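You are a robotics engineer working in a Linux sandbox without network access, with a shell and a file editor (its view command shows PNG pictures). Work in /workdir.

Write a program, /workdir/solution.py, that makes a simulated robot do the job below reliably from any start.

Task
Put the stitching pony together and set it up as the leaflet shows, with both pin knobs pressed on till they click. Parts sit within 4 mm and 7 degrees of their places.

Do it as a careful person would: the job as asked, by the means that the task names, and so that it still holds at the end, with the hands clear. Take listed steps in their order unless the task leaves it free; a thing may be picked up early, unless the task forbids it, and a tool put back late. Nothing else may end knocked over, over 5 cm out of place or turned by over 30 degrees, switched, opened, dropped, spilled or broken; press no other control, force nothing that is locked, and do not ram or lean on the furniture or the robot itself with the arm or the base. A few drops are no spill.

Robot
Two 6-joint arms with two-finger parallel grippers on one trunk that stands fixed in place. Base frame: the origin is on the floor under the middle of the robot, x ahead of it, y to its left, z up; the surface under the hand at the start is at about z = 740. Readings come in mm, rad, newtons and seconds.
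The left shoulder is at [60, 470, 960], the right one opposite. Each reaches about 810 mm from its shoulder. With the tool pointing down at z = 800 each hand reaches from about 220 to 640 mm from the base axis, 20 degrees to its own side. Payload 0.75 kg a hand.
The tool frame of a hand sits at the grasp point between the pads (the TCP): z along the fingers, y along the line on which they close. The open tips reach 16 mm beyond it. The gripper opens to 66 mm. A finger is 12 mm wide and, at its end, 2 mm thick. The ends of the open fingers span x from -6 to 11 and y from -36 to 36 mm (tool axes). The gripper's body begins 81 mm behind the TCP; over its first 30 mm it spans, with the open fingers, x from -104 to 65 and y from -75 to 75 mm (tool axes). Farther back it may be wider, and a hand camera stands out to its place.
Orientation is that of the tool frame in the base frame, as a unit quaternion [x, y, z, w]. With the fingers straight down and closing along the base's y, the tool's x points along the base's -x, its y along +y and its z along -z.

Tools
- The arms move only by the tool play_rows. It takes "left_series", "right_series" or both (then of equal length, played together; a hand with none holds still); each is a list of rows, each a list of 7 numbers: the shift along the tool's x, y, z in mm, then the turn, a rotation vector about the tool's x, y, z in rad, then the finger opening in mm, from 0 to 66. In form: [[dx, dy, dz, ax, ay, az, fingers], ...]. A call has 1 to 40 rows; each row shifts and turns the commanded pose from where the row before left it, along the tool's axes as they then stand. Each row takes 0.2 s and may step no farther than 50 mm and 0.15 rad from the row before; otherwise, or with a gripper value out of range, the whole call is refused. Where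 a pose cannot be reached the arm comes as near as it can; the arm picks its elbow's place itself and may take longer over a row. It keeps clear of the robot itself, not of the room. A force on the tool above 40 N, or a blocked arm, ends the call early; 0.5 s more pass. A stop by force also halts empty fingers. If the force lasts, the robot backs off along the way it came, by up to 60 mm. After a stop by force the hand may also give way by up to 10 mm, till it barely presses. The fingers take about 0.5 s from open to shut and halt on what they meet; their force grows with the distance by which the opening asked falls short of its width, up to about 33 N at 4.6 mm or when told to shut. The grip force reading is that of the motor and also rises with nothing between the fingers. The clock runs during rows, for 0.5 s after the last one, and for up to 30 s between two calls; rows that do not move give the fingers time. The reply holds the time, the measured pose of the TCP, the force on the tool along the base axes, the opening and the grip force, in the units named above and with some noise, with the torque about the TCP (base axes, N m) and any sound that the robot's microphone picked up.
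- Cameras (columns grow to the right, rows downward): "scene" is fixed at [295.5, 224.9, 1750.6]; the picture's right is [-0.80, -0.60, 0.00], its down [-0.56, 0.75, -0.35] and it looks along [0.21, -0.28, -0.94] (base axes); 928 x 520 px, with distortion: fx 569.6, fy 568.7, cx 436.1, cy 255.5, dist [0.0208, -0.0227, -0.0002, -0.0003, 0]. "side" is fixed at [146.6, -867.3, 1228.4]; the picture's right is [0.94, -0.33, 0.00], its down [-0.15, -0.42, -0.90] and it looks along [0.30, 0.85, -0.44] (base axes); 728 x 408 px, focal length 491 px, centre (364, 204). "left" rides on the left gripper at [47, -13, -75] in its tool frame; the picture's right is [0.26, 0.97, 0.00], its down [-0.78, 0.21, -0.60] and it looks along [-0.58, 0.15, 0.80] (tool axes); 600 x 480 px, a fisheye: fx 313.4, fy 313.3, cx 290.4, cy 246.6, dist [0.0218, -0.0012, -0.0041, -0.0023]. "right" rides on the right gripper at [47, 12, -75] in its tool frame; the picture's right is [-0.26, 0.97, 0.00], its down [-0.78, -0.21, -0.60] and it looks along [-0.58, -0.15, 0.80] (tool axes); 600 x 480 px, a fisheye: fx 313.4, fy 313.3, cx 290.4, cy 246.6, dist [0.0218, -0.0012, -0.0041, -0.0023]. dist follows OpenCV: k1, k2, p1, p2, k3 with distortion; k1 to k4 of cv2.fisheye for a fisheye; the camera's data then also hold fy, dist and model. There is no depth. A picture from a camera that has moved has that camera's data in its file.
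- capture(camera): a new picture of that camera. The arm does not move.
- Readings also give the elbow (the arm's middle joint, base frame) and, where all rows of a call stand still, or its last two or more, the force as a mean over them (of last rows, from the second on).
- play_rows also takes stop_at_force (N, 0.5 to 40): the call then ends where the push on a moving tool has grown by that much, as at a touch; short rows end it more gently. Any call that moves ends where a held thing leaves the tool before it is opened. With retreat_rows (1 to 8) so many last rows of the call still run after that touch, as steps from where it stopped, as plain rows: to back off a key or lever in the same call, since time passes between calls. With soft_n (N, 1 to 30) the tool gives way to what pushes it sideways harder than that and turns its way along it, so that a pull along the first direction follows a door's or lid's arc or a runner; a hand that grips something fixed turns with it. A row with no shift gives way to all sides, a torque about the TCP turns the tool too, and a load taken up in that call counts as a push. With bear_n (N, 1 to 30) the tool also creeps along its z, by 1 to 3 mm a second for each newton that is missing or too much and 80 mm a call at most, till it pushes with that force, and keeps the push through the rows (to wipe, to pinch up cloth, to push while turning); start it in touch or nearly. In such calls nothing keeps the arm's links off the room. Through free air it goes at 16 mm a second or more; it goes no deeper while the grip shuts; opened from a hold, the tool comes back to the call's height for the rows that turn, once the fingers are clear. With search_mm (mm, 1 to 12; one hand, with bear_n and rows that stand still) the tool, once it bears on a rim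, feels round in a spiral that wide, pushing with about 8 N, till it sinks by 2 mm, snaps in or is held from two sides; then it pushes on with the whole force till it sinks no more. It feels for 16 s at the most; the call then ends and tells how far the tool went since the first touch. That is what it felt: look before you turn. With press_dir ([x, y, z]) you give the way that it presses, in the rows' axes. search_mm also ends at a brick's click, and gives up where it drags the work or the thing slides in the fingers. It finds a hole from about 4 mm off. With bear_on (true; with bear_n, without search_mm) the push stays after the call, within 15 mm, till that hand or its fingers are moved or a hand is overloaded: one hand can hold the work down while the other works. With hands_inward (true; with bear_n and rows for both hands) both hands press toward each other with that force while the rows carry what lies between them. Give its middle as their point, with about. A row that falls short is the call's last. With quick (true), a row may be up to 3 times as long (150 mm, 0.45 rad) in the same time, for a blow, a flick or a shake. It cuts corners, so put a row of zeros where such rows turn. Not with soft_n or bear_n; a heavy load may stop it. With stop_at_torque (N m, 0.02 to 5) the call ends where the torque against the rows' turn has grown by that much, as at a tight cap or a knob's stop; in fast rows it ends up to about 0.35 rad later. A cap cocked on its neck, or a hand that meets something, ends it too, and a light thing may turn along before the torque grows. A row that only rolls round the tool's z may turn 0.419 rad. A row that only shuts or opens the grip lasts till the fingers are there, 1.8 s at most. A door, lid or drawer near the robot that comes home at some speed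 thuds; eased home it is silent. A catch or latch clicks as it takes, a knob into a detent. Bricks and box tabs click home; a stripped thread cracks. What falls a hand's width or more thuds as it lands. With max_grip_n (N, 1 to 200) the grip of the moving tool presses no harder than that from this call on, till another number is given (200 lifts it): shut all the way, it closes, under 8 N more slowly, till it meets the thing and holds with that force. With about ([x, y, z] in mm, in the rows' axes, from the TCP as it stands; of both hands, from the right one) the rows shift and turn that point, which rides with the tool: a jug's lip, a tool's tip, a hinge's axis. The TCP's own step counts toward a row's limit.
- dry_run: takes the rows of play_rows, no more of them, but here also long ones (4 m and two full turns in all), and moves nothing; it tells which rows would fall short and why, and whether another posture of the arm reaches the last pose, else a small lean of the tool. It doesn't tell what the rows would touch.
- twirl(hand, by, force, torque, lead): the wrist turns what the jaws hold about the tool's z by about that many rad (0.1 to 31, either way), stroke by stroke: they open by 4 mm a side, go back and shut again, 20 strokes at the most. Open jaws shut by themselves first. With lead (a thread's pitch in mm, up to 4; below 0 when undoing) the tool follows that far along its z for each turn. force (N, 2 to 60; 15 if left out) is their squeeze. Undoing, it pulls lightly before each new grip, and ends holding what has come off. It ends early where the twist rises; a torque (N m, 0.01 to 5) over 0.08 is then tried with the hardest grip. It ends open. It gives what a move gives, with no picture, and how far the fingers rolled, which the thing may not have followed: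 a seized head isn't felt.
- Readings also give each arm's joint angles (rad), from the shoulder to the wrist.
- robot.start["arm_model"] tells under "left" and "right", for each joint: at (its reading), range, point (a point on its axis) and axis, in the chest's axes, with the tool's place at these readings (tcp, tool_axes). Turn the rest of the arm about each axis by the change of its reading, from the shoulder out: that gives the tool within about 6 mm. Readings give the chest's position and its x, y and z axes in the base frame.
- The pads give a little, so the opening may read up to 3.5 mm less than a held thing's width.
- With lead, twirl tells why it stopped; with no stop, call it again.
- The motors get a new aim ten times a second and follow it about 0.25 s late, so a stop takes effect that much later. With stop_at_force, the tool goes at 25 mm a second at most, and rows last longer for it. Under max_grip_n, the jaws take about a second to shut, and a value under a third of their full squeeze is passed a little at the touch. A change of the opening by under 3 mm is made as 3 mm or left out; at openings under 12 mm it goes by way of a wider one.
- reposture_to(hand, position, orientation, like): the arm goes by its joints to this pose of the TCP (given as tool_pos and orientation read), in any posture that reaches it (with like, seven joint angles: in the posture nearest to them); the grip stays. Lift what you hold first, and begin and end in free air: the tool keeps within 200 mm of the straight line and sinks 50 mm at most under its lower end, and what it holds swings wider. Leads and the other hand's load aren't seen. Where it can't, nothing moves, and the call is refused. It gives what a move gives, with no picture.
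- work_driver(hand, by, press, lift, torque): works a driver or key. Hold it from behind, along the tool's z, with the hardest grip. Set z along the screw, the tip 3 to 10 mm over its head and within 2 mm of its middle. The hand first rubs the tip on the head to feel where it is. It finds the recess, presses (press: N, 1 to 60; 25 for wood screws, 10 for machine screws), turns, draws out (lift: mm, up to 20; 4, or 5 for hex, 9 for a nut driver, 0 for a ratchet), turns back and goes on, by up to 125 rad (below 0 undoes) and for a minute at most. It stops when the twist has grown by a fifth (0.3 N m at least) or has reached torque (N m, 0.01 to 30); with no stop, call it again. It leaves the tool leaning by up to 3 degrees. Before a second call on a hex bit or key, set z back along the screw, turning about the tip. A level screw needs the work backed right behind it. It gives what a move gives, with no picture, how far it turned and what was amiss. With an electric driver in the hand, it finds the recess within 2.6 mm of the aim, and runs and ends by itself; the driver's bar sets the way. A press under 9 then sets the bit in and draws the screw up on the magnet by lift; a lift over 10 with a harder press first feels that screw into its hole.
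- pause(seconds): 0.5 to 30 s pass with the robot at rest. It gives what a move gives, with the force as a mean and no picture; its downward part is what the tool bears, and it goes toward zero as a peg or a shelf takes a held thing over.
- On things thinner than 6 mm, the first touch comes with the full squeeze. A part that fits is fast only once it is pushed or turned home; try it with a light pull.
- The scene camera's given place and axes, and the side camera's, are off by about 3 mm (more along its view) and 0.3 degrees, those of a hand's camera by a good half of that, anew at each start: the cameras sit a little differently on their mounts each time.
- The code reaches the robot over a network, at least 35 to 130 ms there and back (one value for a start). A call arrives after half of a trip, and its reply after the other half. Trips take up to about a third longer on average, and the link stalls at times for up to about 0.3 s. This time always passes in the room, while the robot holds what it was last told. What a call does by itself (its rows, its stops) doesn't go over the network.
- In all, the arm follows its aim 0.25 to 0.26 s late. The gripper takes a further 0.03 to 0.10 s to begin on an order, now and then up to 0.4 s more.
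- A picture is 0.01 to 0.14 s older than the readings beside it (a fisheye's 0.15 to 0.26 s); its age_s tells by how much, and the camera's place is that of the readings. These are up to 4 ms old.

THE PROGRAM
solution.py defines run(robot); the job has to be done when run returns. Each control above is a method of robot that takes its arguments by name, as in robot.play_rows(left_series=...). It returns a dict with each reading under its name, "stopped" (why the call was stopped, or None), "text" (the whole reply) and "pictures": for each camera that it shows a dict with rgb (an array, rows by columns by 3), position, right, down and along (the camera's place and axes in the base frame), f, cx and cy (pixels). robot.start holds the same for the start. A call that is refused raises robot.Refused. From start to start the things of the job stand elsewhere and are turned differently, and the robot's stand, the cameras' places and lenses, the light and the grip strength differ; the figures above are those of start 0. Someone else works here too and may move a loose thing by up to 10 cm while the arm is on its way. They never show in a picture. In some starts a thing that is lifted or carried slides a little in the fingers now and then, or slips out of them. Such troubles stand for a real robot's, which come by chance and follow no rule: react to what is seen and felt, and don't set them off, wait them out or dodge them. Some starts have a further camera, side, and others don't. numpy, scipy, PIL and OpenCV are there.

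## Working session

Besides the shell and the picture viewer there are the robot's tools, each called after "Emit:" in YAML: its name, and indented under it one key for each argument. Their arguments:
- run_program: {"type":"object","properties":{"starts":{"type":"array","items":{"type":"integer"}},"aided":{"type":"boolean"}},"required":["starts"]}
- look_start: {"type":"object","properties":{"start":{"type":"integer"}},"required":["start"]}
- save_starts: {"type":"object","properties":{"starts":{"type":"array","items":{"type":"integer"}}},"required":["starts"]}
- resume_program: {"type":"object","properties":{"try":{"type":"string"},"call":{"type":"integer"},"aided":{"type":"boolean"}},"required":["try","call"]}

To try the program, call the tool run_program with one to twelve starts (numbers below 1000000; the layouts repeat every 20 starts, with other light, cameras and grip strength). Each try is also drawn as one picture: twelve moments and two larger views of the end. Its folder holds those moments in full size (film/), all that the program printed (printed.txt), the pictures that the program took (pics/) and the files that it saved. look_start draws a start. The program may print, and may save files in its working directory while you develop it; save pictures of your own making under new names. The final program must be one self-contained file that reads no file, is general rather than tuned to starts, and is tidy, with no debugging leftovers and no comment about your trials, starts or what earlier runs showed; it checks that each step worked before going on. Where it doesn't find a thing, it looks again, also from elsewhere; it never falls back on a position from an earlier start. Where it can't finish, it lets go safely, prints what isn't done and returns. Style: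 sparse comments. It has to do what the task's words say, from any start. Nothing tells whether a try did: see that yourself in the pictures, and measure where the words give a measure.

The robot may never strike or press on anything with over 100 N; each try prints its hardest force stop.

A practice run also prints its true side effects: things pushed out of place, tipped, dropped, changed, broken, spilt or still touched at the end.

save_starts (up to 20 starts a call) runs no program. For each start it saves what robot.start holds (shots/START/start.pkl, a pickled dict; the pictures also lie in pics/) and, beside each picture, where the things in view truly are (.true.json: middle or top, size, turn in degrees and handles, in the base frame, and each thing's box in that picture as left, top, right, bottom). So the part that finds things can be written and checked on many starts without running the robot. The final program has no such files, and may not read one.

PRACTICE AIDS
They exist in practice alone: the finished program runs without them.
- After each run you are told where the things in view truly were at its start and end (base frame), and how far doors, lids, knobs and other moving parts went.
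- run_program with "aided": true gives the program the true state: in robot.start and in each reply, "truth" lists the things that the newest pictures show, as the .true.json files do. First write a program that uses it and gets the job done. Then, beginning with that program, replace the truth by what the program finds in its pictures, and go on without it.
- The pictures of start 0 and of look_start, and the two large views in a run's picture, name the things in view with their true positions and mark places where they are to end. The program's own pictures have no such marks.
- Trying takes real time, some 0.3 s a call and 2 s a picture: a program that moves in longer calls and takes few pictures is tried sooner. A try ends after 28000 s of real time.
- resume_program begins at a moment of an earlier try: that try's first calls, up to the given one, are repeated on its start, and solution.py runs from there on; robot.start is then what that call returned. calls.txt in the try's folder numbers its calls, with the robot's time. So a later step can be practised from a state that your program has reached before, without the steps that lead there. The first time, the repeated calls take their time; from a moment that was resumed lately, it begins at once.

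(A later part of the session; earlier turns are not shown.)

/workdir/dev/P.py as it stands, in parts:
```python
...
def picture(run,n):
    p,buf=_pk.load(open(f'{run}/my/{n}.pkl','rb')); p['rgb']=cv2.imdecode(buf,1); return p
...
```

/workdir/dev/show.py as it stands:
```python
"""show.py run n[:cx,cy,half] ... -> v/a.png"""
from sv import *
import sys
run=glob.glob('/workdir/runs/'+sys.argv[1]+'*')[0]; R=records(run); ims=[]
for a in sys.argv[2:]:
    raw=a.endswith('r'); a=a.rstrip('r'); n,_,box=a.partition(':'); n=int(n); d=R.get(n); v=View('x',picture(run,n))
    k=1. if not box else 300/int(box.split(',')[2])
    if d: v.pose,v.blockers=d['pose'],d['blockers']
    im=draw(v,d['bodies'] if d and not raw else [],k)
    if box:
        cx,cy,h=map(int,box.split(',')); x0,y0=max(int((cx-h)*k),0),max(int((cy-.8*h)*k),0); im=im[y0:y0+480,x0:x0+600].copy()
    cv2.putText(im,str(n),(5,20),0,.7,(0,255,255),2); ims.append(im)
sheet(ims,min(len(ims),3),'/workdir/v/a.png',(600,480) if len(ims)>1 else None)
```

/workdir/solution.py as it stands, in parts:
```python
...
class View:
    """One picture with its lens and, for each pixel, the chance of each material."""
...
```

View /workdir/v/a.png

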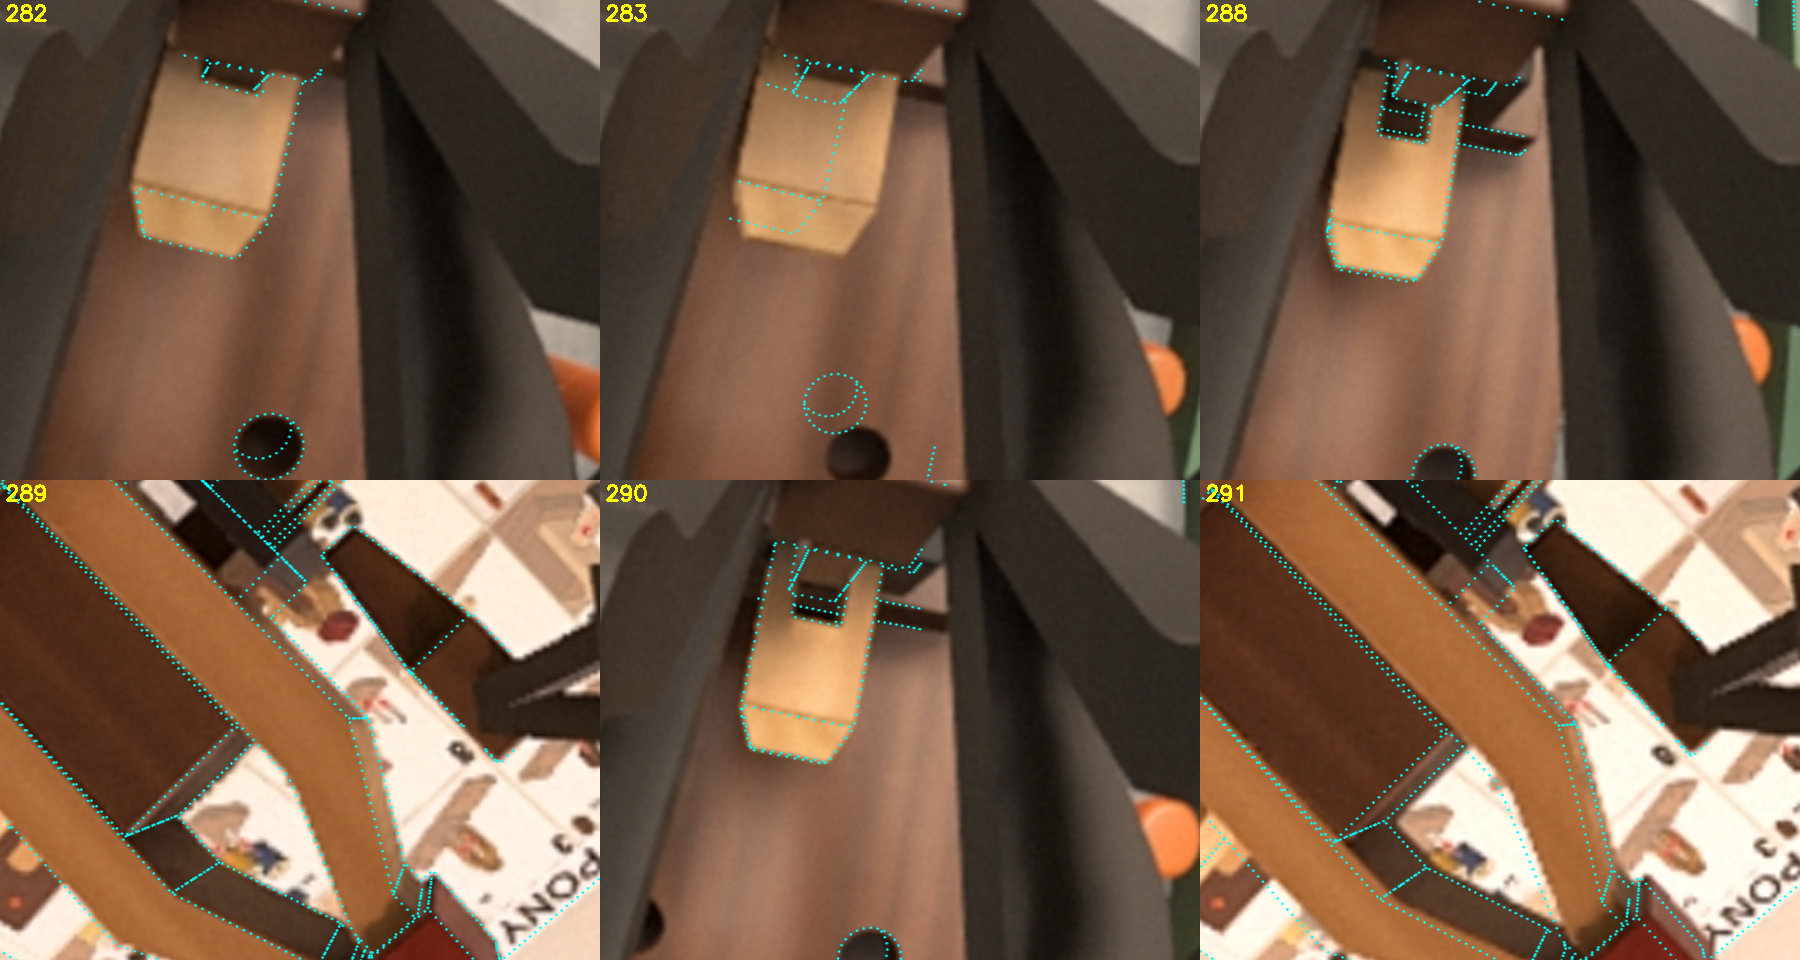

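```bash
cd /workdir; cat src/f_world.py src/e_fit.py
```

```text
# ---------------------------------------------------------------- the estimate of the whole scene

class Frame:
    """A pose relative to a parent frame; its error is six entries of the world's covariance."""

    def __init__(self, world, T, parent=None, shift=0., turn=0.):
        self.world, self.T, self.parent = world, T, parent
        self.slot = slice(6 * len(world.frames), 6 * len(world.frames) + 6)
        world.frames.append(self)
        world.cov = np.pad(world.cov, (0, 6))
        self.forget(spread_of(pose(), shift, turn))

    @property
    def pose(self):
        return self.T if self.parent is None else self.parent.pose @ self.T

    def own_jacobian(self):
        return np.eye(6)

    def step(self, d):
        self.T = nudge(self.T, d)

    def jacobian(self, relative_to=None):
        J = np.zeros((6, len(self.world.cov))) if self.parent is None else adjoint(inv(self.T)) @ self.parent.jacobian()
        J[:, self.slot] = self.own_jacobian()
        if relative_to is not None:
            J -= adjoint(inv(self.pose) @ relative_to.pose) @ relative_to.jacobian()
        return J

    def doubt(self, relative_to=None):
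        J = self.jacobian(relative_to)
        return J @ self.world.cov @ J.T + 1e-10 * np.eye(6)

    def forget(self, cov):
        self.world.cov[self.slot], self.world.cov[:, self.slot] = 0, 0
        self.world.cov[self.slot, self.slot] = cov

    def loosen(self, cov):
        self.world.cov[self.slot, self.slot] += cov

    def attach(self, parent, S=np.eye(4)):
        """Changes its parent, and moves its own axes by S, without moving it."""
        A = np.eye(len(self.world.cov))
        A[self.slot] = adjoint(inv(S)) @ self.jacobian(parent)
        self.T, self.parent = (self.pose if parent is None else inv(parent.pose) @ self.pose) @ S, parent
        self.world.cov = A @ self.world.cov @ A.T


class Joints(Frame):
    """The tool as the joints give it; its error lies in the joints' zeros."""

    def __init__(self, world, shoulder):
        self.q, self.zeros = np.zeros(6), np.zeros(6)
        super().__init__(world, pose(), shoulder)

    def own_jacobian(self):
        return tool_jacobian(self.q + self.zeros)

    def step(self, d):
        self.zeros = self.zeros + d
        self.T = links(self.q + self.zeros)[2]


class Limb:
    """Where one arm and its camera truly are."""

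    def __init__(self, world, hand, shoulder):
        self.hand, self.width, self.origin = hand, OPEN, shoulder
        self.shoulder = Frame(world, pose(shoulder))
        self.joints = Joints(world, self.shoulder)
        self.tool = Frame(world, pose(), self.joints)
        self.camera = Frame(world, camera_mount(hand), self.tool, (1.2, 1.2, 2.4), .14)
        self.forget()

    def forget(self):
        self.shoulder.T = pose(self.origin)
        self.shoulder.forget(spread_of(pose(), (4, 4, 1.5), (.4, .4, .05)))
        self.joints.forget(np.diag((np.array([1, .8, .8, 2.5, 2, 2.5]) * DEG) ** 2))

    def read(self, q, width):
        moved = np.abs(q - self.joints.q).max()
        self.joints.q, self.width = q, width
        self.joints.step(np.zeros(6))
        if moved > .12:
            self.tool.T = pose()
            self.tool.forget(spread_of(pose(), .3, .08))
            self.joints.loosen(np.eye(6) * (.004 * DEG) ** 2)
        else:
            self.tool.loosen(spread_of(pose(), .03 + 1.5 * moved, .01 + .4 * moved))

    def posture(self, T):
        """The joint readings at which the tool truly stands at T."""
        return posture(inv(self.shoulder.T) @ T) - self.joints.zeros

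    def tool_at(self, q):
        return self.shoulder.T @ links(q + self.joints.zeros)[2]

    def gazes(self, target, eyes, rolls):
        """Tool poses, by eye and roll, that show the target in the clear upper middle of the hand's picture."""
        mount = self.camera.T
        gaze = turn_onto(mount[:3, :3] @ unit([0, -.3, 1]), EZ)
        way = unit(target - np.atleast_2d(eyes))
        facing = spin(2, np.arctan2(way[:, 1], way[:, 0])) @ spin(1, np.arccos(way[:, 2]))
        R = facing[:, None] @ spin(2, rolls) @ gaze
        return poses(np.atleast_2d(eyes)[:, None] - R @ mount[:3, 3], R)

    def solids(self, own_camera=False, q=None):
        tool = self.tool.pose if q is None else self.tool_at(q)
        fingers = [(FINGER_SHADOWS[side], tool @ pose((0, side * self.width / 2, 0))) for side in (1, -1)]
        upper, fore, _ = links((self.joints.q if q is None else q) + self.joints.zeros)
        rest = [(PALM, tool), (FORE_LINK, self.shoulder.T @ fore), (UPPER_LINK, self.shoulder.T @ upper)]
        return fingers if own_camera else fingers + rest


class Thing(Frame):
    def __init__(self, world, kind):
        super().__init__(world, pose())
        self.kind, self.shape, self.found, self.seat = kind, kind.shape, False, None
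        self.merit, self.upset, self.doubted, self.searches, self.shunned = 0., False, False, 0, []
        self.slides = 0

    @property
    def middle(self):
        return apply(self.pose, self.shape.middle)

    def put(self, T, parent=None, shift=4., turn=5.):
        """Sets it down at T, relative to the parent; flat on the table, it can only slide and spin."""
        self.T, self.parent, self.found = T, parent, True
        rest = resting(self.kind, T) if parent is None else None
        if rest is None:
            self.forget(spread_of(T, shift, turn, self.shape.middle))
        else:
            self.T = rest
            self.forget(spread_of(rest, (shift, shift, .3), (.2, .2, turn), self.shape.middle))

    def unseat(self):
        if self.seat:
            self.seat.thing, self.seat.clicked, self.seat = None, self.kind is not KNOB, None
        self.attach(None)

    def lose(self):
        self.unseat()
        self.found, self.upset, self.searches, self.shunned = False, True, 0, []

    def mishaps(self):
        """Ever wider doubts, for what may have befallen it since it was last seen."""
        T, middle = self.T, self.shape.middle
        if any(self.parent is limb.tool for limb in self.world.limbs.values()):
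            return [spread_of(T, (d, .1, d), (.2 + d / 5, 3 * d, .2 + d / 5), apply(inv(T), PAD)) for d in (.4, 3, 8)]
        if self.seat:
            return [spread_of(T, d / 6 + d * np.abs(self.seat.out), d / 3, middle) for d in (.2, 4, 14)]
        free = float(resting(self.kind, self.pose) is None)
        return [spread_of(T, np.array([1, 1, free]) * d, np.array([free, free, 1]) * d * 60 / self.shape.radius, middle)
                for d in (0, 3, 10)]


def resting(kind, T, height=3., tilt=3.5):
    """The pose flat on the table that is next to T, if there is one."""
    middle = kind.shape.middle
    ups = np.array([S[:3, :3] @ U[2, :3] for U in kind.rests for S in kind.alike])
    up = ups[(ups @ T[2, :3]).argmax()]
    if kind.turned and abs(up[2]) < .99:
        up = np.r_[unit(T[2, :2]) * norm(up[:2]), up[2]]
    R = turn_onto(T[:3, :3] @ up, EZ) @ T[:3, :3]
    flat = pose(apply(T, middle) - R @ middle, R)
    lift = TABLE - apply(flat, kind.shape.hull)[:, 2].min() + (kind.shape.lo[2] if up[2] > .99 else 0)
    return shifted(flat, EZ * lift) if abs(lift) < height and up @ T[2, :3] > np.cos(tilt * DEG) else None


class Shot(View):
    """A picture together with the state of the robot when it was taken."""

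    def __init__(self, world, name, picture):
        super().__init__(name, picture, world.greys.get(name))
        world.greys[name] = self.grey
        if name not in world.cameras:
            world.cameras[name] = Frame(world, self.nominal, None, (3.5, 3.5, 6), .4)
        self.camera, self.world = world.cameras[name], world
        self.readings = {hand: (limb.joints.q, limb.width) for hand, limb in world.limbs.items()}
        self.refresh()

    def refresh(self):
        self.pose = self.camera.pose
        self.blockers = [solid for hand, limb in self.world.limbs.items() for solid in limb.solids(hand == self.name)]

    def backdrop(self):
        """Which pixels look past the table."""
        width, height = self.lens.size
        rays = self.lens.rays(grid(np.arange(1.5, height, 4), np.arange(1.5, width, 4), 0)[:, 1::-1]) @ self.pose[:3, :3].T
        spots = self.pose[:3, 3] + rays * (self.pose[2, 3] - TABLE) / np.maximum(-rays[:, 2:], 1e-3)
        off = np.uint8(self.world.inset(spots) < 0).reshape(len(np.arange(1.5, height, 4)), -1)
        return cv2.resize(off, (width, height), interpolation=cv2.INTER_NEAREST) > 0

    def bare(self, spots):
        """The chance that the bare table shows at these points; nan where they are out of view."""
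        P = apply(inv(self.pose), spots)
        uv = self.lens.project(P)
        return np.where(self.lens.sees(uv) & (P[..., 2] > 10), self.chance(BENCH, uv) + self.chance(CREAM, uv), np.nan)


class World:
    def __init__(self, shoulders):
        self.frames, self.cov, self.greys, self.things = [], np.zeros((0, 0)), {}, []
        self.edge = np.array([200., 0.])
        self.limbs = {hand: Limb(self, hand, shoulders[hand]) for hand in HANDS}
        self.cameras = {hand: limb.camera for hand, limb in self.limbs.items()}

    def add(self, kind):
        self.things.append(Thing(self, kind))
        return self.things[-1]

    def inset(self, P):
        """How far points lie within the part of the table that is in use."""
        x, y = P[..., 0], P[..., 1]
        return np.minimum(np.minimum(x - self.edge[0] - self.edge[1] * y, 1000 - x), 780 - np.abs(y))

    def bodies(self, without=()):
        return [(t.shape, t.pose) for t in self.things if t.found and t not in without]

    def correct(self, frame, reference, X, H, g=np.zeros(6)):
        """Takes in that the frame was measured at X from the reference, with information H and gradient g there."""
        taken = np.zeros(len(self.cov))
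        for _ in range(3):
            J = frame.jacobian(reference)
            gain = self.cov @ J.T @ np.linalg.inv(np.eye(6) + H @ J @ self.cov @ J.T)
            now = frame.pose if reference is None else inv(reference.pose) @ frame.pose
            change = gain @ (g + H @ (between(now, X) + J @ taken)) - taken
            taken += change
            for f in self.frames:
                f.step(change[f.slot])
            if np.abs(change).max() < .2:
                break
        self.cov -= gain @ H @ J @ self.cov
        self.cov = (self.cov + self.cov.T) / 2

    def recall(self, readings):
        for hand, (q, width) in readings.items():
            self.limbs[hand].read(q, width)

    def haze(self, shot, thing, cov):
        """How far (px) the thing may be from where it is expected in the shot; None if it is out of view."""
        X = inv(shot.pose) @ thing.pose
        P = thing.shape.face[:60]
        P = P[shot.lens.sees(shot.lens.project(apply(X, P)))]
        if len(P) < 6:
            return None
        rays = P[::6] - inv(X)[:3, 3]
        levers, sight = np.array([np.c_[np.eye(3), -skew(p)] for p in P[::6]]), unit(rays)[:, :, None]
        levers -= sight * (sight.transpose(0, 2, 1) @ levers)
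        return np.sqrt(np.einsum('nij,jk,nik->n', levers, cov, levers).max()) * shot.lens.f[0] / norm(rays).mean()

    def match_colours(self, shot, thing, cov, haze):
        T, shape = thing.pose, thing.shape
        evidence, stiffness = Evidence(shot, thing.kind, self.bodies([thing]), 1 + haze / 25), np.linalg.inv(cov)

        def score(Ts):
            D = inv(T) @ Ts
            d = np.c_[D[:, :3, 3], Rotation.from_matrix(D[:, :3, :3]).as_rotvec()]
            return evidence.score(Ts, 500) - shape.area / 1500 * ((d @ stiffness) * d).sum(1)
        trials = scatter(np.tile(T, (300, 1, 1)), cov, 1.2)
        return climb(score, trials[np.argsort(-score(trials))[:3]], lambda Ts, s: scatter(Ts, cov, .8 * s), 12)[0][0]

    def measure(self, shot, thing, extra=0.):
        """Fits one thing in a shot, about where it may be; None if too little of it can be seen."""
        shot.refresh()
        T, cov = thing.pose, thing.doubt(shot.camera) + extra
        haze, guess, reach = self.haze(shot, thing, cov), None, 2 * cov
        if haze is None:
            return None
        if haze > 9 and STEEL not in thing.kind.mats:
            guess, size = self.match_colours(shot, thing, cov, haze), thing.shape.radius
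            rough = spread_of(guess, 2.5 + size / 30, 1 + 200 / size, thing.shape.middle)
            reach = np.linalg.inv(np.linalg.inv(rough) + np.linalg.inv(2 * cov))
        fit = Fit(thing.shape, T, cov, [shot], self.bodies([thing]), guess, reach)
        if fit.points < 8:
            return None
        d = between(T, fit.T)
        fit.surprise = np.sqrt(d @ np.linalg.solve(cov, d))
        return fit

    def track(self, shot, thing, doubts=(0.,), enough=.55):
        """Follows a thing in a shot, with the first of the doubts that explains it well; gives the fit or None."""
        best = None
        for k, extra in enumerate(doubts):
            fit = self.measure(shot, thing, extra)
            if fit is None:
                break
            fit.extra, fit.level = extra, k
            fit.good = fit.share > enough + .06 * k and fit.hits > 6 + k * thing.shape.radius / 3 and fit.surprise < 5.5
            if best is None or fit.good and (not best.good or fit.share > best.share + .1):
                best = fit
            if best.good and best.share > .74:
                break
        if best and best.good:
            thing.loosen(best.extra)
            self.correct(thing, shot.camera, inv(shot.pose) @ best.T, best.H, best.g)
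            shot.refresh()
        return best

    def presence(self, shot, thing):
        """How well the pixels at which a thing should show have its colour; nan if it is mostly hidden."""
        bodies, eye = [(thing.shape, thing.pose)] + self.bodies([thing]), shot.pose[:3, 3]
        P = apply(thing.pose, thing.shape.face[:120] - 1.5 * thing.shape.face_normal[:120])
        uv = shot.lens.project(apply(inv(shot.pose), P))
        _, who, mat = cast(bodies + shot.blockers, eye, unit(P - eye))
        own = (who == 0) & (mat != CREAM) & (mat != STEEL) & shot.lens.sees(uv)
        return shot.chance(mat[own], uv[own]).mean() if own.mean() > .33 else np.nan

    def fit_fingers(self, shot):
        """Finds how the camera sits on the hand from the open fingers in its picture."""
        limb = self.limbs[shot.name]
        blades = Shape(*[Piece(FINGERS[s].pieces[0].verts + (0, s * limb.width / 2, 0), BLACK) for s in (1, -1)])
        blades.rank[blades.points[:, 2] < -28] = np.inf
        shot.refresh()
        shot.blockers = []
        fit = Fit(blades, limb.tool.pose, limb.tool.doubt(limb.camera), [shot], [])
        if fit.share > .4:
            self.correct(limb.tool, limb.camera, inv(shot.pose) @ fit.T, fit.H, fit.g)
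        shot.refresh()
        return fit
# ---------------------------------------------------------------- fitting shapes to pictures

RNG = np.random.default_rng(1)


def spread_of(T, shift, turn, centre=np.zeros(3), axes=np.eye(3)):
    """Covariance, in T's own axes, of shifts and of turns about a point of it, both given along outer axes."""
    A = adjoint(pose(centre, T[:3, :3].T @ axes))
    return A @ np.diag(np.r_[np.broadcast_to(shift, 3), np.broadcast_to(turn, 3) * DEG] ** 2 + 1e-12) @ A.T


def silhouette(view, camera, shape, T, mask, value):
    for piece in shape.pieces:
        if piece.mat is not None:
            ends = piece.verts[np.array(piece.edges)[:, :2]]
            P = (ends[:, 0] + np.linspace(0, 1, 7)[:, None, None] * (ends[:, 1] - ends[:, 0])).reshape(-1, 3)
            P = apply(inv(camera) @ T, P)
            P = P[P[:, 2] > .25 * norm(P)]
            if len(P) > 2:
                cv2.fillConvexPoly(mask, cv2.convexHull(np.int32(np.rint(view.lens.project(P)))), value)


class Evidence:
    """How well each pixel of a shot speaks for a kind, leaving out what other bodies account for."""

    # Weights against and for, over: bare table, backdrop, print, a body of another colour, one of the same colour.
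    SAY = np.float32([[1, .3, .5, .25, .3], [1, .05, .3, 1, 0]])

    def __init__(self, shot, kind, others, blur=.8):
        self.shot, self.kind = shot, kind
        width, height = shot.lens.size
        taken = np.zeros((height, width), np.uint8)
        bodies = [(shape, T, 2 if shape is LEAFLET.shape else 4 if np.isin(shape.mats, kind.mats).any() else 3)
                  for shape, T in others + shot.blockers]
        for shape, T, value in sorted(bodies, key=lambda b: b[2]):
            silhouette(shot, shot.pose, shape, T, taken, value)
        taken = np.maximum(cv2.dilate(taken, np.ones((3, 3), np.uint8)), shot.backdrop())
        self.maps = np.zeros((len(kind.mats), height, width), np.float32)
        for i, mat in enumerate(kind.mats):
            E = 2 * shot.chance(mat) - 1
            E *= self.SAY[(E > 0) * 1, taken]
            self.maps[i] = cv2.GaussianBlur(E * shot.lens.field, (0, 0), blur)

    def at(self, P, layer=0):
        uv = np.rint(self.shot.lens.project(P)).astype(np.int32)
        width, height = self.shot.lens.size
        return self.maps[layer, np.clip(uv[..., 1], 0, height - 1), np.clip(uv[..., 0], 0, width - 1)]

    def votes(self, spots):
        P = apply(inv(self.shot.pose), spots).astype(np.float32)
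        return self.at(P, np.arange(len(self.maps))[:, None]).max(0)

    def _sample(self, Ts, count):
        """Evidence at points of the surface, and of a grown copy of it, each with the area that it shows."""
        shape = self.kind.shape
        X = (inv(self.shot.pose) @ Ts).astype(np.float32)
        turn, shift = X[:, :3, :3].transpose(0, 2, 1), X[:, None, :3, 3]
        face, normal = shape.face[:count], shape.face_normal[:count]
        layer = np.searchsorted(self.kind.mats, shape.face_mat[:count])
        grown = 1 + max(9, shape.radius / 4) / (shape.hi - shape.lo)
        P = np.float32(face) @ turn + shift
        area = np.maximum(-(P * (np.float32(normal) @ turn)).sum(-1) / norm(P), 0) * np.float32(shape.area / count)
        rim = np.float32(shape.middle + (face - shape.middle) * grown) @ turn + shift
        return self.at(P, layer), area, self.at(rim, layer), area * np.float32(grown.prod() * norm(normal / grown))

    def score(self, Ts, count=150):
        """For many poses: the area (mm^2) that agrees in colour, less that of a rim around it."""
        inner, area, outer, grown = self._sample(Ts, count)
        return 1.6 * (inner * area).sum(1) - 1.35 * (outer * grown).sum(1) * area.sum(1) / grown.sum(1)

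    def fill(self, T):
        inner, area, outer, grown = self._sample(T[None], 400)
        return np.array([(inner * area).sum(), (np.abs(inner) * area).sum(),
                         (outer * grown).sum() - (inner * area).sum(), grown.sum() - area.sum()])

    def worth(self, T):
        pixel = norm(apply(T, self.kind.shape.middle) - self.shot.pose[:3, 3]) / self.shot.lens.f[0]
        return self.fill(T)[0] / pixel ** .7


def scatter(Ts, cov, scale):
    values, vectors = np.linalg.eigh(cov)
    d = (RNG.normal(size=(len(Ts), 6)) * np.sqrt(np.maximum(values, 0))) @ vectors.T * scale
    return Ts @ poses(d[:, :3], Rotation.from_rotvec(d[:, 3:]).as_matrix())


def shake(Ts, middle, shift, turn, scale):
    """Random shifts and turns about the middle, along the room's axes."""
    R = Rotation.from_rotvec(RNG.normal(size=(len(Ts), 3)) * turn * scale).as_matrix() @ Ts[:, :3, :3]
    centre = Ts[:, :3, :3] @ middle + Ts[:, :3, 3] + RNG.normal(size=(len(Ts), 3)) * shift * scale
    return poses(centre - R @ middle, R)


def climb(score, Ts, vary, rounds=10, brood=16):
    """Improves each pose by random trials of shrinking size; returns them best first."""
    Ts, best = Ts.copy(), score(Ts)
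    for k in range(rounds):
        trials = vary(np.repeat(Ts, brood, 0), .12 ** (k / rounds) * RNG.uniform(.2, 1, (len(Ts) * brood, 1)))
        marks = score(trials).reshape(len(Ts), brood)
        better = marks.max(1) > best
        Ts[better] = trials.reshape(len(Ts), brood, 4, 4)[np.arange(len(Ts)), marks.argmax(1)][better]
        best = np.maximum(best, marks.max(1))
    order = np.argsort(-best)
    return Ts[order], best[order]


class Fit:
    """A shape drawn onto the edges in some shots, from a first guess, under a prior about T."""

    def __init__(self, shape, T, cov, shots, others, guess=None, reach=None):
        self.T = T if guess is None else guess
        stiffness = np.linalg.inv(cov)
        search = cov if reach is None else reach
        for _ in range(3):
            bodies = others + [(shape, self.T)]
            self.outlines = [(s, Outline(s, s.pose, bodies, len(others), 3.5, s.blockers)) for s in shots]
            moved = self._agree(stiffness, between(T, self.T), search)
            if moved < 2:
                break
            search = search * .3
        for spread in (1.5, 1.1, .95):
            H, g = self._measure(spread)
            step = np.linalg.solve(H + stiffness, g - stiffness @ between(T, self.T))
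            self.T, self.H, self.g = nudge(self.T, step), H, g - H @ step
        self.share = self.hits / max(self.points, 1)
        self.whole = self.points / max(sum(o.total for _, o in self.outlines), 1)

    def _lines(self):
        for shot, outline in self.outlines:
            if len(outline.index) >= 4:
                X = inv(shot.pose) @ self.T
                uv, normal, G = outline.project(shot.lens, X)
                G = G @ X[:3, :3]
                yield shot, outline, uv, normal, np.c_[G, np.cross(outline.points, G)]

    def _agree(self, stiffness, strayed, search):
        """From many starts at once, slides the outline to where most of it lies on edges; gives the move (px)."""
        lines = list(self._lines())
        if not lines:
            return 0.
        J = np.vstack([line[-1] for line in lines])
        haze = min(np.percentile(((J @ search) * J).sum(1), 80) ** .5, 14)
        if haze < .8:
            return 0.
        marks, starts = [], int(20 + 10 * haze)
        for shot, outline, uv, normal, _ in lines:
            s, _, strength, drop = shot.profiles(uv, normal, outline.mat, 3 * haze + 5, 1.)
            marks.append(np.minimum(strength / .25, 1) * (strength > .08) * (.1 + drop) * (outline.crease >= 40)[:, None])
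        marks, rows = np.vstack(marks).astype(np.float32), np.arange(len(J))
        squares, trust = (J[:, :, None] * J[:, None]).reshape(-1, 36), min(1, 60 / len(J))
        d = RNG.multivariate_normal(np.zeros(6), search, starts, check_valid='ignore') * np.linspace(0, 1.6, starts)[:, None]
        for width in np.repeat(np.geomspace(max(haze / 2.5, 1), .9, 4), 2):
            bell = np.exp(-.5 * ((s[:, None] - s) / width) ** 2).astype(np.float32)
            mass, moment = marks @ bell, (marks * s.astype(np.float32)) @ bell
            at = np.clip(np.rint(d @ J.T - s[0]).astype(int), 0, len(s) - 1)
            weight = np.minimum(mass[rows, at], 1)
            target = moment[rows, at] / (mass[rows, at] + 1e-9)
            gain = 3 * trust / width ** 2
            d = np.linalg.solve(gain * (weight @ squares).reshape(-1, 6, 6) + stiffness,
                                (gain * (weight * target) @ J - stiffness @ strayed)[:, :, None])[..., 0]
        best = d[np.argmax(trust * weight.sum(1) - .4 * (((d + strayed) @ stiffness) * (d + strayed)).sum(1))]
        self.T = nudge(self.T, best)
        return np.percentile(np.abs(J @ best), 90)

    def _measure(self, spread):
        H, g = np.zeros((6, 6)), np.zeros(6)
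        self.points = self.hits = self.inner_hits = 0
        for shot, outline, uv, normal, J in self._lines():
            play = np.maximum(.5 * norm(J[:, :3]), 1)
            offset, strength = shot.find_edges(uv, normal, outline.mat, spread * play)
            rim, good = outline.crease >= 90, (strength > .08) & (outline.crease >= 40)
            weight = good * np.minimum(strength / .3, 1) ** 2 / (1 + (offset / (.8 * spread * play)) ** 2) ** 2 / .4 / play ** 2
            near = good * np.minimum(strength / .2, outline.weight) * np.exp(-.5 * (offset / play) ** 2)
            self.points, self.hits = self.points + outline.weight[rim].sum(), self.hits + near[rim].sum()
            self.inner_hits += near[~rim].sum()
            # Blur and shadow move all rims in or out alike, and no model is exact: both cap what one shot can tell.
            J = np.c_[J, rim]
            h, b = J.T @ (J * weight[:, None]), J.T @ (weight * offset)
            h[6, 6] += 1 / .35 ** 2
            h, b = h[:6, :6] - np.outer(h[:6, 6], h[6, :6]) / h[6, 6], b[:6] - h[:6, 6] * b[6] / h[6, 6]
            X, centre = inv(shot.pose) @ self.T, outline.points.mean(0)
            P = apply(X, outline.points)
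            pixel, size = norm(P).mean() / shot.lens.f[0], norm(outline.points - centre).mean() + 1
            across = np.hypot(.12, .25 * pixel)
            floor = spread_of(X, [across, across, 2.5 * across], np.hypot(.05, across / size / DEG), centre,
                              turn_onto(EZ, P.mean(0)))
            damp = np.linalg.inv(np.eye(6) + h @ floor)
            H, g = H + damp @ h, g + damp @ b
        return (H + H.T) / 2, g
```

```bash
cd /workdir/dev; sed -n '/^34\/16/,$p' ../runs/022_start2/log.txt | cut -c1-160 | head -20; python3 show.py 022_start2 17 17r 18 18r
```

```text
34/16   BASE (0.18 0.71 0.81 1.08 1.08 0.65 0.64 0.49 0.31 0.01 0.06 0.00 0.82 0.77 0.07 0.80)
34/16 PLAN spacer (left) 4.25 grasp [-11.2 0.0 67.4] [0.8 -0.0 -0.6] 43.80 0
35/16 travel left miss [-2.9 -5.0 5.0 2.5 -1.0 -0.7]
36/17     look left base (True 0 0.89 118 0.51) [-0.0 -0.0 0.0 -0.0 -0.0 -0.0]
36/17     look left spacer (True 0 0.91 155 0.68) [0.1 -0.4 0.1 -0.1 -0.0 -0.0]
37/17 travel left miss [-0.8 5.7 -12.4 -0.3 -5.1 2.5]
38/18     look left base (False 0 0.38 104 0.30) [0.0 0.0 0.0 0.0 0.0 0.0]
38/18     look left spacer (False 0 0.24 158 0.42) [0.0 0.0 0.0 0.0 0.0 0.0]
38/18 CRASH Traceback (most recent call last):|  File "solution.py", line 2768, in run|    try: _run(robot)|         ~~~~^^^^^^^|  File "solution.py", line 2704
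38/18 == end cpu 50.67 t 117.20
```

View /workdir/v/a.png

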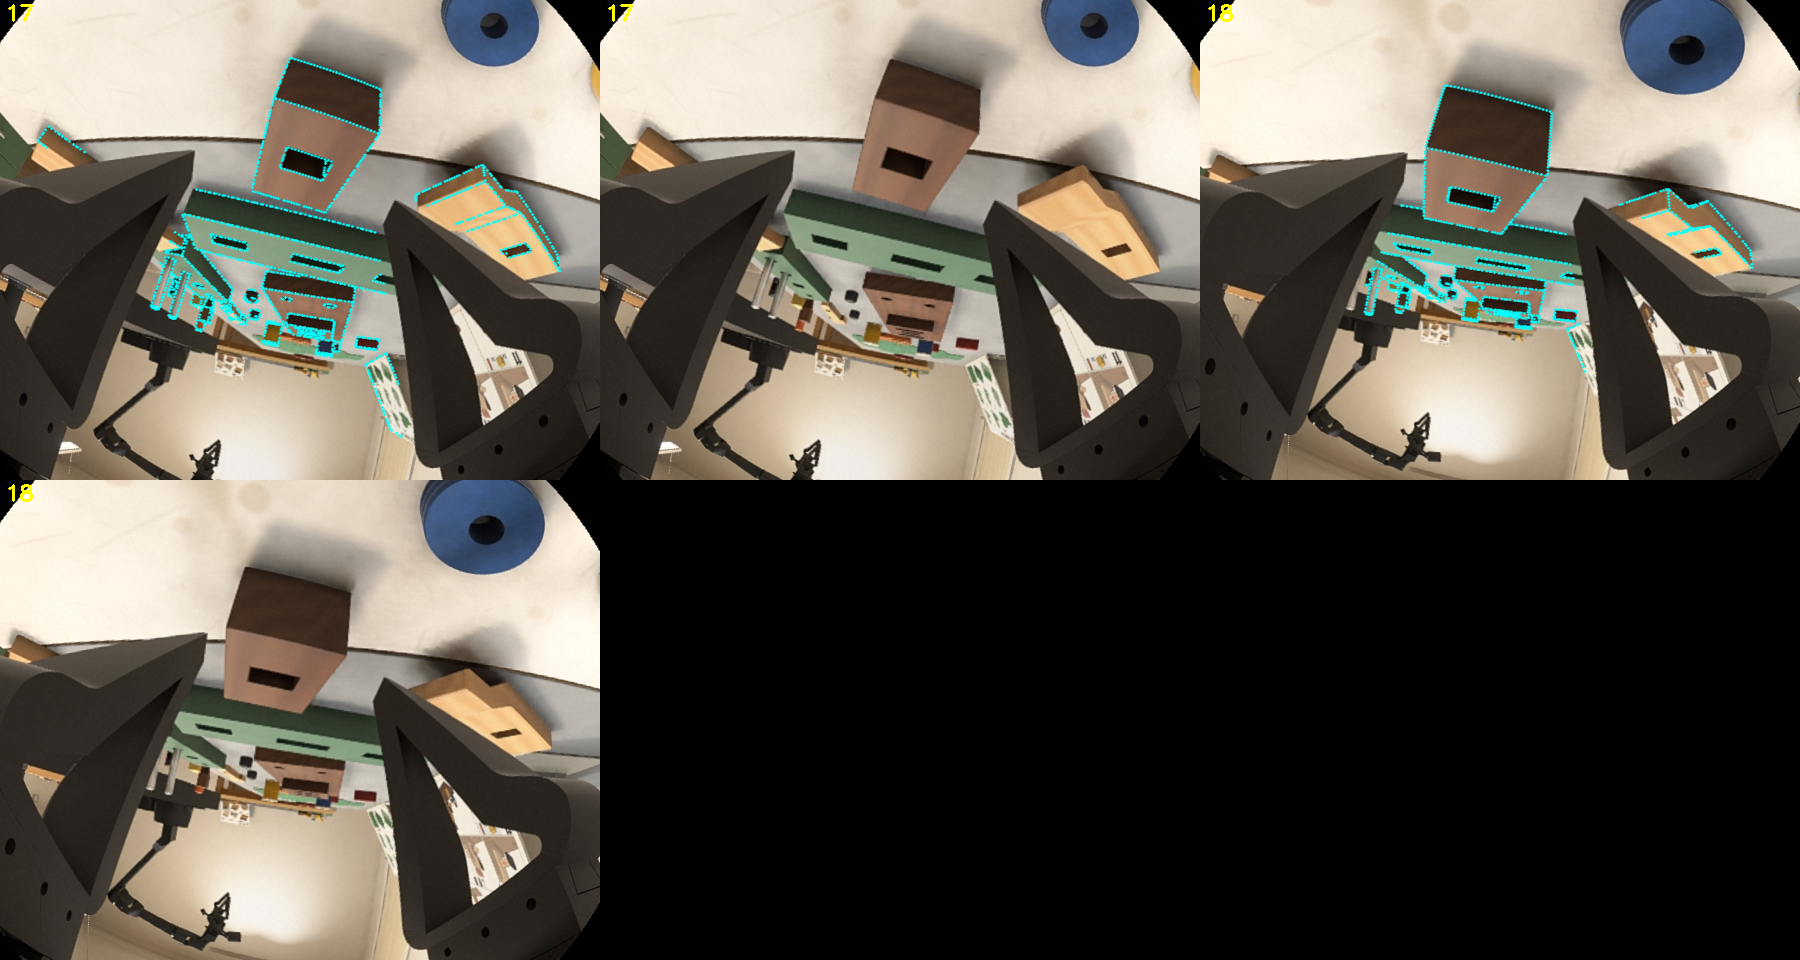

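```bash
cd /workdir; cat src/d_view.py; cat dev/sv.py dev/P.py
```

```text
# ---------------------------------------------------------------- pictures

GAMMA = 2.
BINS = np.array([56, 56, 20])
FEATURE_LO = np.array([-.55, -1.5, -2.3])
FEATURE_HI = np.array([1.35, .95, .75])


def colour_features(rgb, grey):
    c = np.log(np.asarray(rgb, np.float32) / grey.astype(np.float32) + np.float32(.08)) - np.float32(np.log(1.08))
    return np.stack([c[..., 0] - c[..., 1], c[..., 2] - c[..., 1], c[..., 1]], -1)


def colour_table():
    """The chance of each material for every bin of the colour features."""
    axes = [FEATURE_LO[i] + (np.arange(BINS[i]) + .5) * (FEATURE_HI[i] - FEATURE_LO[i]) / BINS[i] for i in range(3)]
    cells = grid(*axes)
    density = np.zeros((BENCH + 1, len(cells)))
    for mat, blobs in COLOURS.items():
        for mean, spread, slope in blobs:
            d = (cells - mean) @ np.array([[1, -slope[2], 0], [0, 1, 0], [-slope[0], -slope[1], 1]])
            density[mat] += (1 + ((d / spread) ** 2).sum(1) / 10) ** -6.5 / np.prod(spread) / len(blobs)
    return np.float32(density / (.5 * density + .5 * density.sum(0) + .5 * density[BENCH] * (density != density[BENCH]) + .15))


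COLOUR_TABLE = colour_table()


class View:
    """One picture with its lens and, for each pixel, the chance of each material."""

    def __init__(self, name, picture, grey=None):
        self.name, self.lens, self.nominal = name, Lens(picture), camera_pose(picture)
        self.rgb = np.ascontiguousarray(picture['rgb'])
        self.image = cv2.GaussianBlur(self.rgb.astype(np.float32), (0, 0), .6)
        self.grey = self._bench_grey(grey)
        bins = (colour_features(self.image, self.grey) - FEATURE_LO) * (BINS / (FEATURE_HI - FEATURE_LO))
        bins = np.clip(bins.astype(np.int32), 0, BINS - 1)
        self.bins = ((bins[..., 0] * BINS[1] + bins[..., 1]) * BINS[2] + bins[..., 2]).astype(np.uint16)

    def _bench_grey(self, known):
        spots = np.stack(np.meshgrid(np.arange(270, 700, 9.), np.arange(-450, 240, 9.), [TABLE]), -1).reshape(-1, 3)
        uv = self.lens.project(apply(inv(self.nominal), spots))
        uv = uv[self.lens.sees(uv)].astype(int)
        uv = uv[np.unique(uv // 6, axis=0, return_index=True)[1]]
        for c in (self.image[uv[:, 1], uv[:, 0]], self.image[::8, ::8].reshape(-1, 3)):
            c = c[(c.max(1) < 1.45 * c.min(1)) & (c.min(1) > 35)]
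            if len(c) > 60:
                c = c[c[:, 1] > .62 * np.percentile(c[:, 1], 85)]
                tint = c / c[:, 1:2]
                return np.median(c[norm(tint - np.median(tint, 0)) <= np.median(norm(tint - np.median(tint, 0)))], 0)
            if known is not None:
                return known
        return np.full(3, 140.)

    def chance(self, mat, uv=None):
        if uv is None:
            return COLOUR_TABLE[mat][self.bins]
        u = np.clip(np.rint(uv[..., 0]).astype(int), 0, self.lens.size[0] - 1)
        v = np.clip(np.rint(uv[..., 1]).astype(int), 0, self.lens.size[1] - 1)
        return COLOUR_TABLE[mat, self.bins[v, u]]

    def profiles(self, uv, normal, mat, reach, step):
        """Along each normal: the offsets (px), colours, strength of the edges, and how much of mat ends there."""
        s = np.arange(-np.ceil(reach), np.ceil(reach) + .1, step)
        line = (uv[:, None] + s[:, None] * normal[:, None]).astype(np.float32)
        side = (normal[:, None, ::-1] * [1, -1]).astype(np.float32)
        profile = sum(cv2.remap(self.image, line + k * side, None, cv2.INTER_LINEAR, borderMode=cv2.BORDER_REPLICATE)
                      for k in np.float32([-1, 0, 1])) / 3
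        n = int(1 / step)
        rise = np.zeros(profile.shape[:2], np.float32)
        rise[:, n:-n] = norm(profile[:, 2 * n:] - profile[:, :-2 * n])
        strength = rise / (.25 * self.grey.mean() + .75 * cv2.blur(profile.mean(2), (4 * n + 1, 1)))
        strength[:, 1:-1] *= (rise[:, 1:-1] >= rise[:, :-2]) & (rise[:, 1:-1] > rise[:, 2:])
        filled = cv2.blur(self.chance(np.maximum(mat, 0)[:, None], line), (3 * n | 1, 1))
        drop, k = np.zeros_like(filled), 3 * n // 2 + n
        drop[:, k:-k] = filled[:, :-2 * k] - filled[:, 2 * k:]
        return s, profile, np.minimum(strength, 1.), np.where(mat[:, None] < 0, np.float32(.6), np.clip(drop, 0, 1))

    def find_edges(self, uv, normal, mat, spread):
        """Offset (px) along each normal to the likeliest edge, and its strength; mat is what lies behind it or -1."""
        s, profile, strength, drop = self.profiles(uv, normal, mat, min(2.5 * spread.max() + 4, 14), .5)
        score = np.sqrt(strength) * (.25 + .75 * drop) * np.exp(-.5 * (s / spread[:, None]) ** 2)
        best, rows = np.clip(score.argmax(1), 1, len(s) - 2), np.arange(len(uv))
        near = np.clip(best[:, None] + np.arange(-4, 5), 0, len(s) - 1)
        light = np.diff(profile[rows[:, None], near] ** GAMMA, axis=1)
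        change = np.maximum((light * light[:, 3:5].sum(1)[:, None]).sum(2), 0) ** 2 + 1e-9
        offset = s[best] + .5 * (change @ np.arange(-3.5, 4)) / change.sum(1)
        found = (np.abs(offset) < 2.5 * spread + 1) & (drop[rows, best] > .15)
        return offset, strength[rows, best] * found


class Outline:
    """The edge points of one body that a camera can see."""

    def __init__(self, view, camera, bodies, k, spacing=3., blockers=()):
        shape, T = bodies[k]
        to_camera = inv(camera) @ T
        eye = inv(to_camera)[:3, 3]
        sight = shape.points - eye
        rng = norm(sight)
        sight /= rng[:, None]
        f1, f2 = (shape.n1 * sight).sum(1), (shape.n2 * sight).sum(1)
        across = np.cross(shape.tangent, sight)
        keep = np.where(shape.smooth, (f1 * f2 < 0) & ~shape.hollow,
                        (shape.outward * sight).sum(1) < (shape.sharpness + .1) * norm(across))
        keep &= shape.rank * spacing < shape.gap * norm(across) * view.lens.f[0] / rng
        i = np.flatnonzero(keep)
        P = apply(to_camera, shape.points[i])
        i = i[view.lens.sees(view.lens.project(P), 5) & (P[:, 2] > 10)]
        self.body, self.total = k, len(i)
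        self.index, self.mat, self.crease, self.weight = i, np.zeros(0, int), np.zeros(0), np.zeros(0)
        self.points = self.tangent = np.zeros((0, 3))
        if not len(i):
            return
        across = unit(across[i] * np.where((across[i] * shape.outward[i]).sum(1) < 0, -1, 1)[:, None])
        pixel = (rng[i] / view.lens.f[0])[:, None]
        spots = np.vstack([shape.points[i] + a * pixel * across for a in (0, -1.2, 2)])
        depth, who, mat = (a.reshape(3, -1) for a in cast(bodies, camera[:3, 3], unit(spots - eye) @ T[:3, :3].T))
        seen = (depth[0] > rng[i] - .8) & ~((who[1:] != k) & (depth[1:] < rng[i] - 3)).any(0) & (who[1] == k)
        self.total = int((seen | (who[1] != k) & (who[1] >= 0)).sum())
        if len(blockers):
            seen &= (cast(blockers, camera[:3, 3], sight[i] @ T[:3, :3].T)[0] > rng[i])
        pale = (mat[1] == CREAM) & (shape is not LEAFLET.shape)
        behind = np.where((mat[1] != mat[2]) & (mat[1] != STEEL) & ~pale, mat[1], -1)
        self.weight = np.where(pale & (mat[2] < 0) | (mat[1] == mat[2]), .4, 1)[seen]
        sharp = (who[2] != k) | (np.abs(np.minimum(depth[2], 1e4) - depth[1]) > 8 * pixel[:, 0]) | (mat[1] != mat[2])
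        self.index, self.mat = i[seen], behind[seen]
        self.crease = np.where(sharp, 90, shape.crease[i])[seen]
        self.points = shape.points[self.index]
        self.tangent = np.cross(sight[i], across)[seen]

    def project(self, lens, to_camera):
        """Pixels, outward normals, and how each pixel moves along its normal with the point in the camera frame."""
        P = apply(to_camera, self.points)
        uv = lens.project(P)
        J = np.stack([(lens.project(P + .05 * e) - uv) / .05 for e in np.eye(3)], -1)
        along = unit((J @ (self.tangent @ to_camera[:3, :3].T)[:, :, None])[..., 0])
        normal = along[:, ::-1] * [1, -1]
        return uv, normal, (normal[:, None] @ J)[:, 0]
from P import *
import pickle, glob, json, time
SH={'left':np.array([60.,470,960]),'right':np.array([60.,-470,960])}
def load(s): return pickle.load(open(glob.glob(f'/workdir/runs/01[01]_start{s}/log.pkl')[0],'rb'))
def truth(s): return json.load(open(f'/workdir/shots/{s % 20}/pics/000_scene.true.json'))['things']
def shots(s, W=None):
    W = W or Scene(SH); out=[]
    for name,pic,rd in load(s):
        for h,(q,w) in rd.items(): W.limbs[h].read(q,w)
        out.append(Shot(W,name,pic))
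    return W,out
def draw(shot, bodies, scale=1., blockers=False, label=None, colours=None):
    im=cv2.resize(shot.rgb[:,:,::-1],None,fx=scale,fy=scale,interpolation=cv2.INTER_CUBIC)
    for k in range(len(bodies)):
        o=Outline(shot,shot.pose,bodies,k,3/scale,shot.blockers)
        if len(o.index):
            for u,v in (shot.lens.project(apply(inv(shot.pose)@bodies[k][1],o.points))+.5)*scale-.5: cv2.circle(im,(int(u*16),int(v*16)),11,colours[k] if colours else (255,255,0),-1,cv2.LINE_AA,4)
    if blockers:
        m=np.zeros(shot.rgb.shape[:2],np.uint8)
        for sh,T in shot.blockers: silhouette(shot,shot.pose,sh,T,m,1)
        m=cv2.resize(m,im.shape[1::-1],interpolation=cv2.INTER_NEAREST); im[cv2.morphologyEx(m,cv2.MORPH_GRADIENT,np.ones((2,2),np.uint8))>0]=(0,255,255)
    if label is not None: cv2.putText(im,str(label),(5,20),0,.7,(0,255,255),2)
    return im
def sheet(ims,cols,fn,size=None):
    h=max(i.shape[0] for i in ims); w=max(i.shape[1] for i in ims)
    if size: w,h=size; ims=[cv2.resize(i,None,fx=min(w/i.shape[1],h/i.shape[0]),fy=min(w/i.shape[1],h/i.shape[0]),interpolation=cv2.INTER_AREA)[:h,:w] for i in ims]
    ims=[np.pad(i,((0,h-i.shape[0]),(0,w-i.shape[1]),(0,0))) for i in ims]
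    while len(ims)%cols: ims.append(ims[0]*0)
    cv2.imwrite(fn,np.vstack([np.hstack(ims[i:i+cols]) for i in range(0,len(ims),cols)]))
KINDS={k.name:k for k in (BASE,RACK,TRAY,BAR,JAW,SPACER,COVER,BLUE_REEL,GOLD_REEL,NEEDLE_CASE,WAX,WEDGE,WASHER,KNOB,PIN,LEAFLET)}
def world(s):
    d=pickle.load(open(f'/workdir/dev/w{s}.pkl','rb')); W=Scene(SH); W.edge,W.clutter,W.unsafe=d['edge'],d['clutter'],d['unsafe']
    for k,(n,T) in enumerate(d['things']): (W.things[k] if k<19 else W.add(KINDS[n])).put(T)
    for h,(a,z,c) in d['limbs'].items(): l=W.limbs[h]; l.shoulder.T,l.joints.zeros,l.camera.T=a,z,c
    return W
def plan_view(W,extra=(),k=.36,label=''):
    im=np.full((int(760*k),int(1400*k),3),200,np.uint8); px=lambda P: np.int32(np.c_[(720-P[:,1])*k,(960-P[:,0])*k])
    for P,c in ((W.unsafe,(170,170,170)),(W.clutter,(255,0,255))):
        for u,v in px(P): cv2.circle(im,(int(u),int(v)),1,c,-1)
    cols=[(20,50,110),(60,160,230),(0,0,230),(0,0,0),(120,120,120),(255,255,255),(230,0,0),(0,130,130),(0,90,255),(0,230,230),(0,160,0)]
    for sh,T in sorted(W.bodies()+list(extra),key=lambda b:apply(b[1],b[0].middle)[2]-1000*(b[0] is LEAFLET.shape)):
        for p in sh.pieces:
            if p.mat is not None: cv2.fillConvexPoly(im,cv2.convexHull(px(apply(T,p.verts))),cols[sh.mats[1] if len(sh.mats)==4 and sh.mats[0]==CREAM else p.mat])
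    cv2.line(im,(0,int((960-W.edge[0])*k)),(2000,int((960-W.edge[0])*k)),(0,0,0)); cv2.putText(im,str(label),(5,20),0,.7,(0,0,200),2); return im
import os; os.environ["OMP_NUM_THREADS"]=os.environ["OPENBLAS_NUM_THREADS"]="1"
import glob as _g
for _f in sorted(_g.glob('/workdir/src/[a-z]_*.py')): exec(compile(open(_f).read(), _f, 'exec'))
np.set_printoptions(suppress=True, precision=2, linewidth=200)
exec(compile(open('/workdir/dev/wrap.py').read(),'/workdir/dev/wrap.py','exec'))
import __main__ as _m
for _k,_v in list(globals().items()):
    if isinstance(_v,type): setattr(_m,_k,_v)
def snap(path): return _U(open(path,'rb')).load()[0]
def records(run):
    f=open(run+'/shots.pkl','rb'); out={}
    while True:
        try: d=_U(f).load(); out[d['n']]=d
        except EOFError: return out
def picture(run,n):
    p,buf=_pk.load(open(f'{run}/my/{n}.pkl','rb')); p['rgb']=cv2.imdecode(buf,1); return p
def note(*a):
    if not isinstance(a[0],Shot) and os.environ.get('V'): print(*map(_f,a))
Job.advance = _advance
```

```bash
cd /workdir/dev; cat > t21.py <<'E'
from sv import *
import sys
for run in sys.argv[1:]:
    run='/workdir/runs/'+run; g={}; out={}
    for n in range(1,len(glob.glob(run+'/my/*'))+1):
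        p=picture(run,n); name='s' if p['rgb'].shape[1]!=600 else 'L' if p['position'][1]>0 else 'R'
        v=View('x',p,None); out.setdefault(name,[]).append('%d:%d,%d,%d'%(n,*v.grey))
    for k in 'LR': print(k,' '.join(out[k][:60]))
E
python3 t21.py 022_start2 022_start4
```

```text
L 3:196,190,180 4:186,181,171 5:197,191,181 6:202,197,187 7:197,191,181 8:200,194,185 17:193,188,178 18:143,165,136
R 9:205,200,192 10:212,208,200 11:210,205,197 12:191,187,180 13:207,203,195 14:217,212,203
L 3:220,206,188 4:207,195,178 5:201,189,172 6:222,209,191 7:215,203,185 8:210,197,180 27:207,195,178 28:242,226,202 29:228,213,191 30:233,218,196 31:236,221,198 32:238,223,201 33:206,194,177 34:197,185,169 35:215,203,185 36:206,182,165 37:205,194,177 38:219,194,178 39:210,198,181 40:208,184,167 41:206,194,177 42:202,178,164 45:199,187,170 46:194,182,166 47:204,192,175 48:202,190,172 49:200,188,172 50:206,194,176 51:211,199,181 52:212,199,181 53:215,203,186 54:231,205,187 55:211,199,182 56:223,198,180 57:211,199,181 58:229,204,186 59:202,191,174 60:216,191,175 63:212,201,183 64:201,187,170 65:194,181,164 66:206,192,174 67:184,171,155 68:198,186,170 69:201,189,173 70:202,191,174 71:210,198,181 72:217,193,176 73:213,201,184 74:216,193,176 75:219,208,188 76:227,202,185 77:200,189,171 78:239,213,195 81:190,180,165 82:214,202,184 83:208,196,179 84:211,199,182 85:209,197,180 86:211,199,181
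R 9:226,200,182 10:213,189,173 11:221,196,179 12:221,196,180 13:209,185,170 14:237,210,192 17:212,189,173 18:246,220,201 19:229,205,187 22:225,200,183 23:238,212,195 24:225,201,184 99:239,213,194 100:213,189,172 101:223,198,181 102:235,209,191 103:228,203,187 104:213,190,173 105:211,186,170 106:208,183,167 107:222,196,178 110:245,217,199 111:246,220,200 112:241,215,196 113:217,193,177 114:228,203,186 115:239,213,195 116:219,190,173 117:193,173,161 118:200,180,167 120:208,187,174 122:223,199,186 124:215,193,178 128:215,191,175 129:218,194,178 130:230,205,187 131:205,182,166 132:209,186,170 133:239,214,195 134:247,220,201 135:228,203,185 136:218,194,177 139:235,209,190 140:220,195,178 141:226,200,181 142:216,192,176 143:222,196,179 144:248,221,202 145:199,179,167 146:202,181,170 148:192,172,160 150:184,166,155 152:184,165,154 154:191,172,160 156:238,210,191 157:232,205,187 158:226,200,182 161:223,198,181 162:231,205,188 163:221,196,179
```

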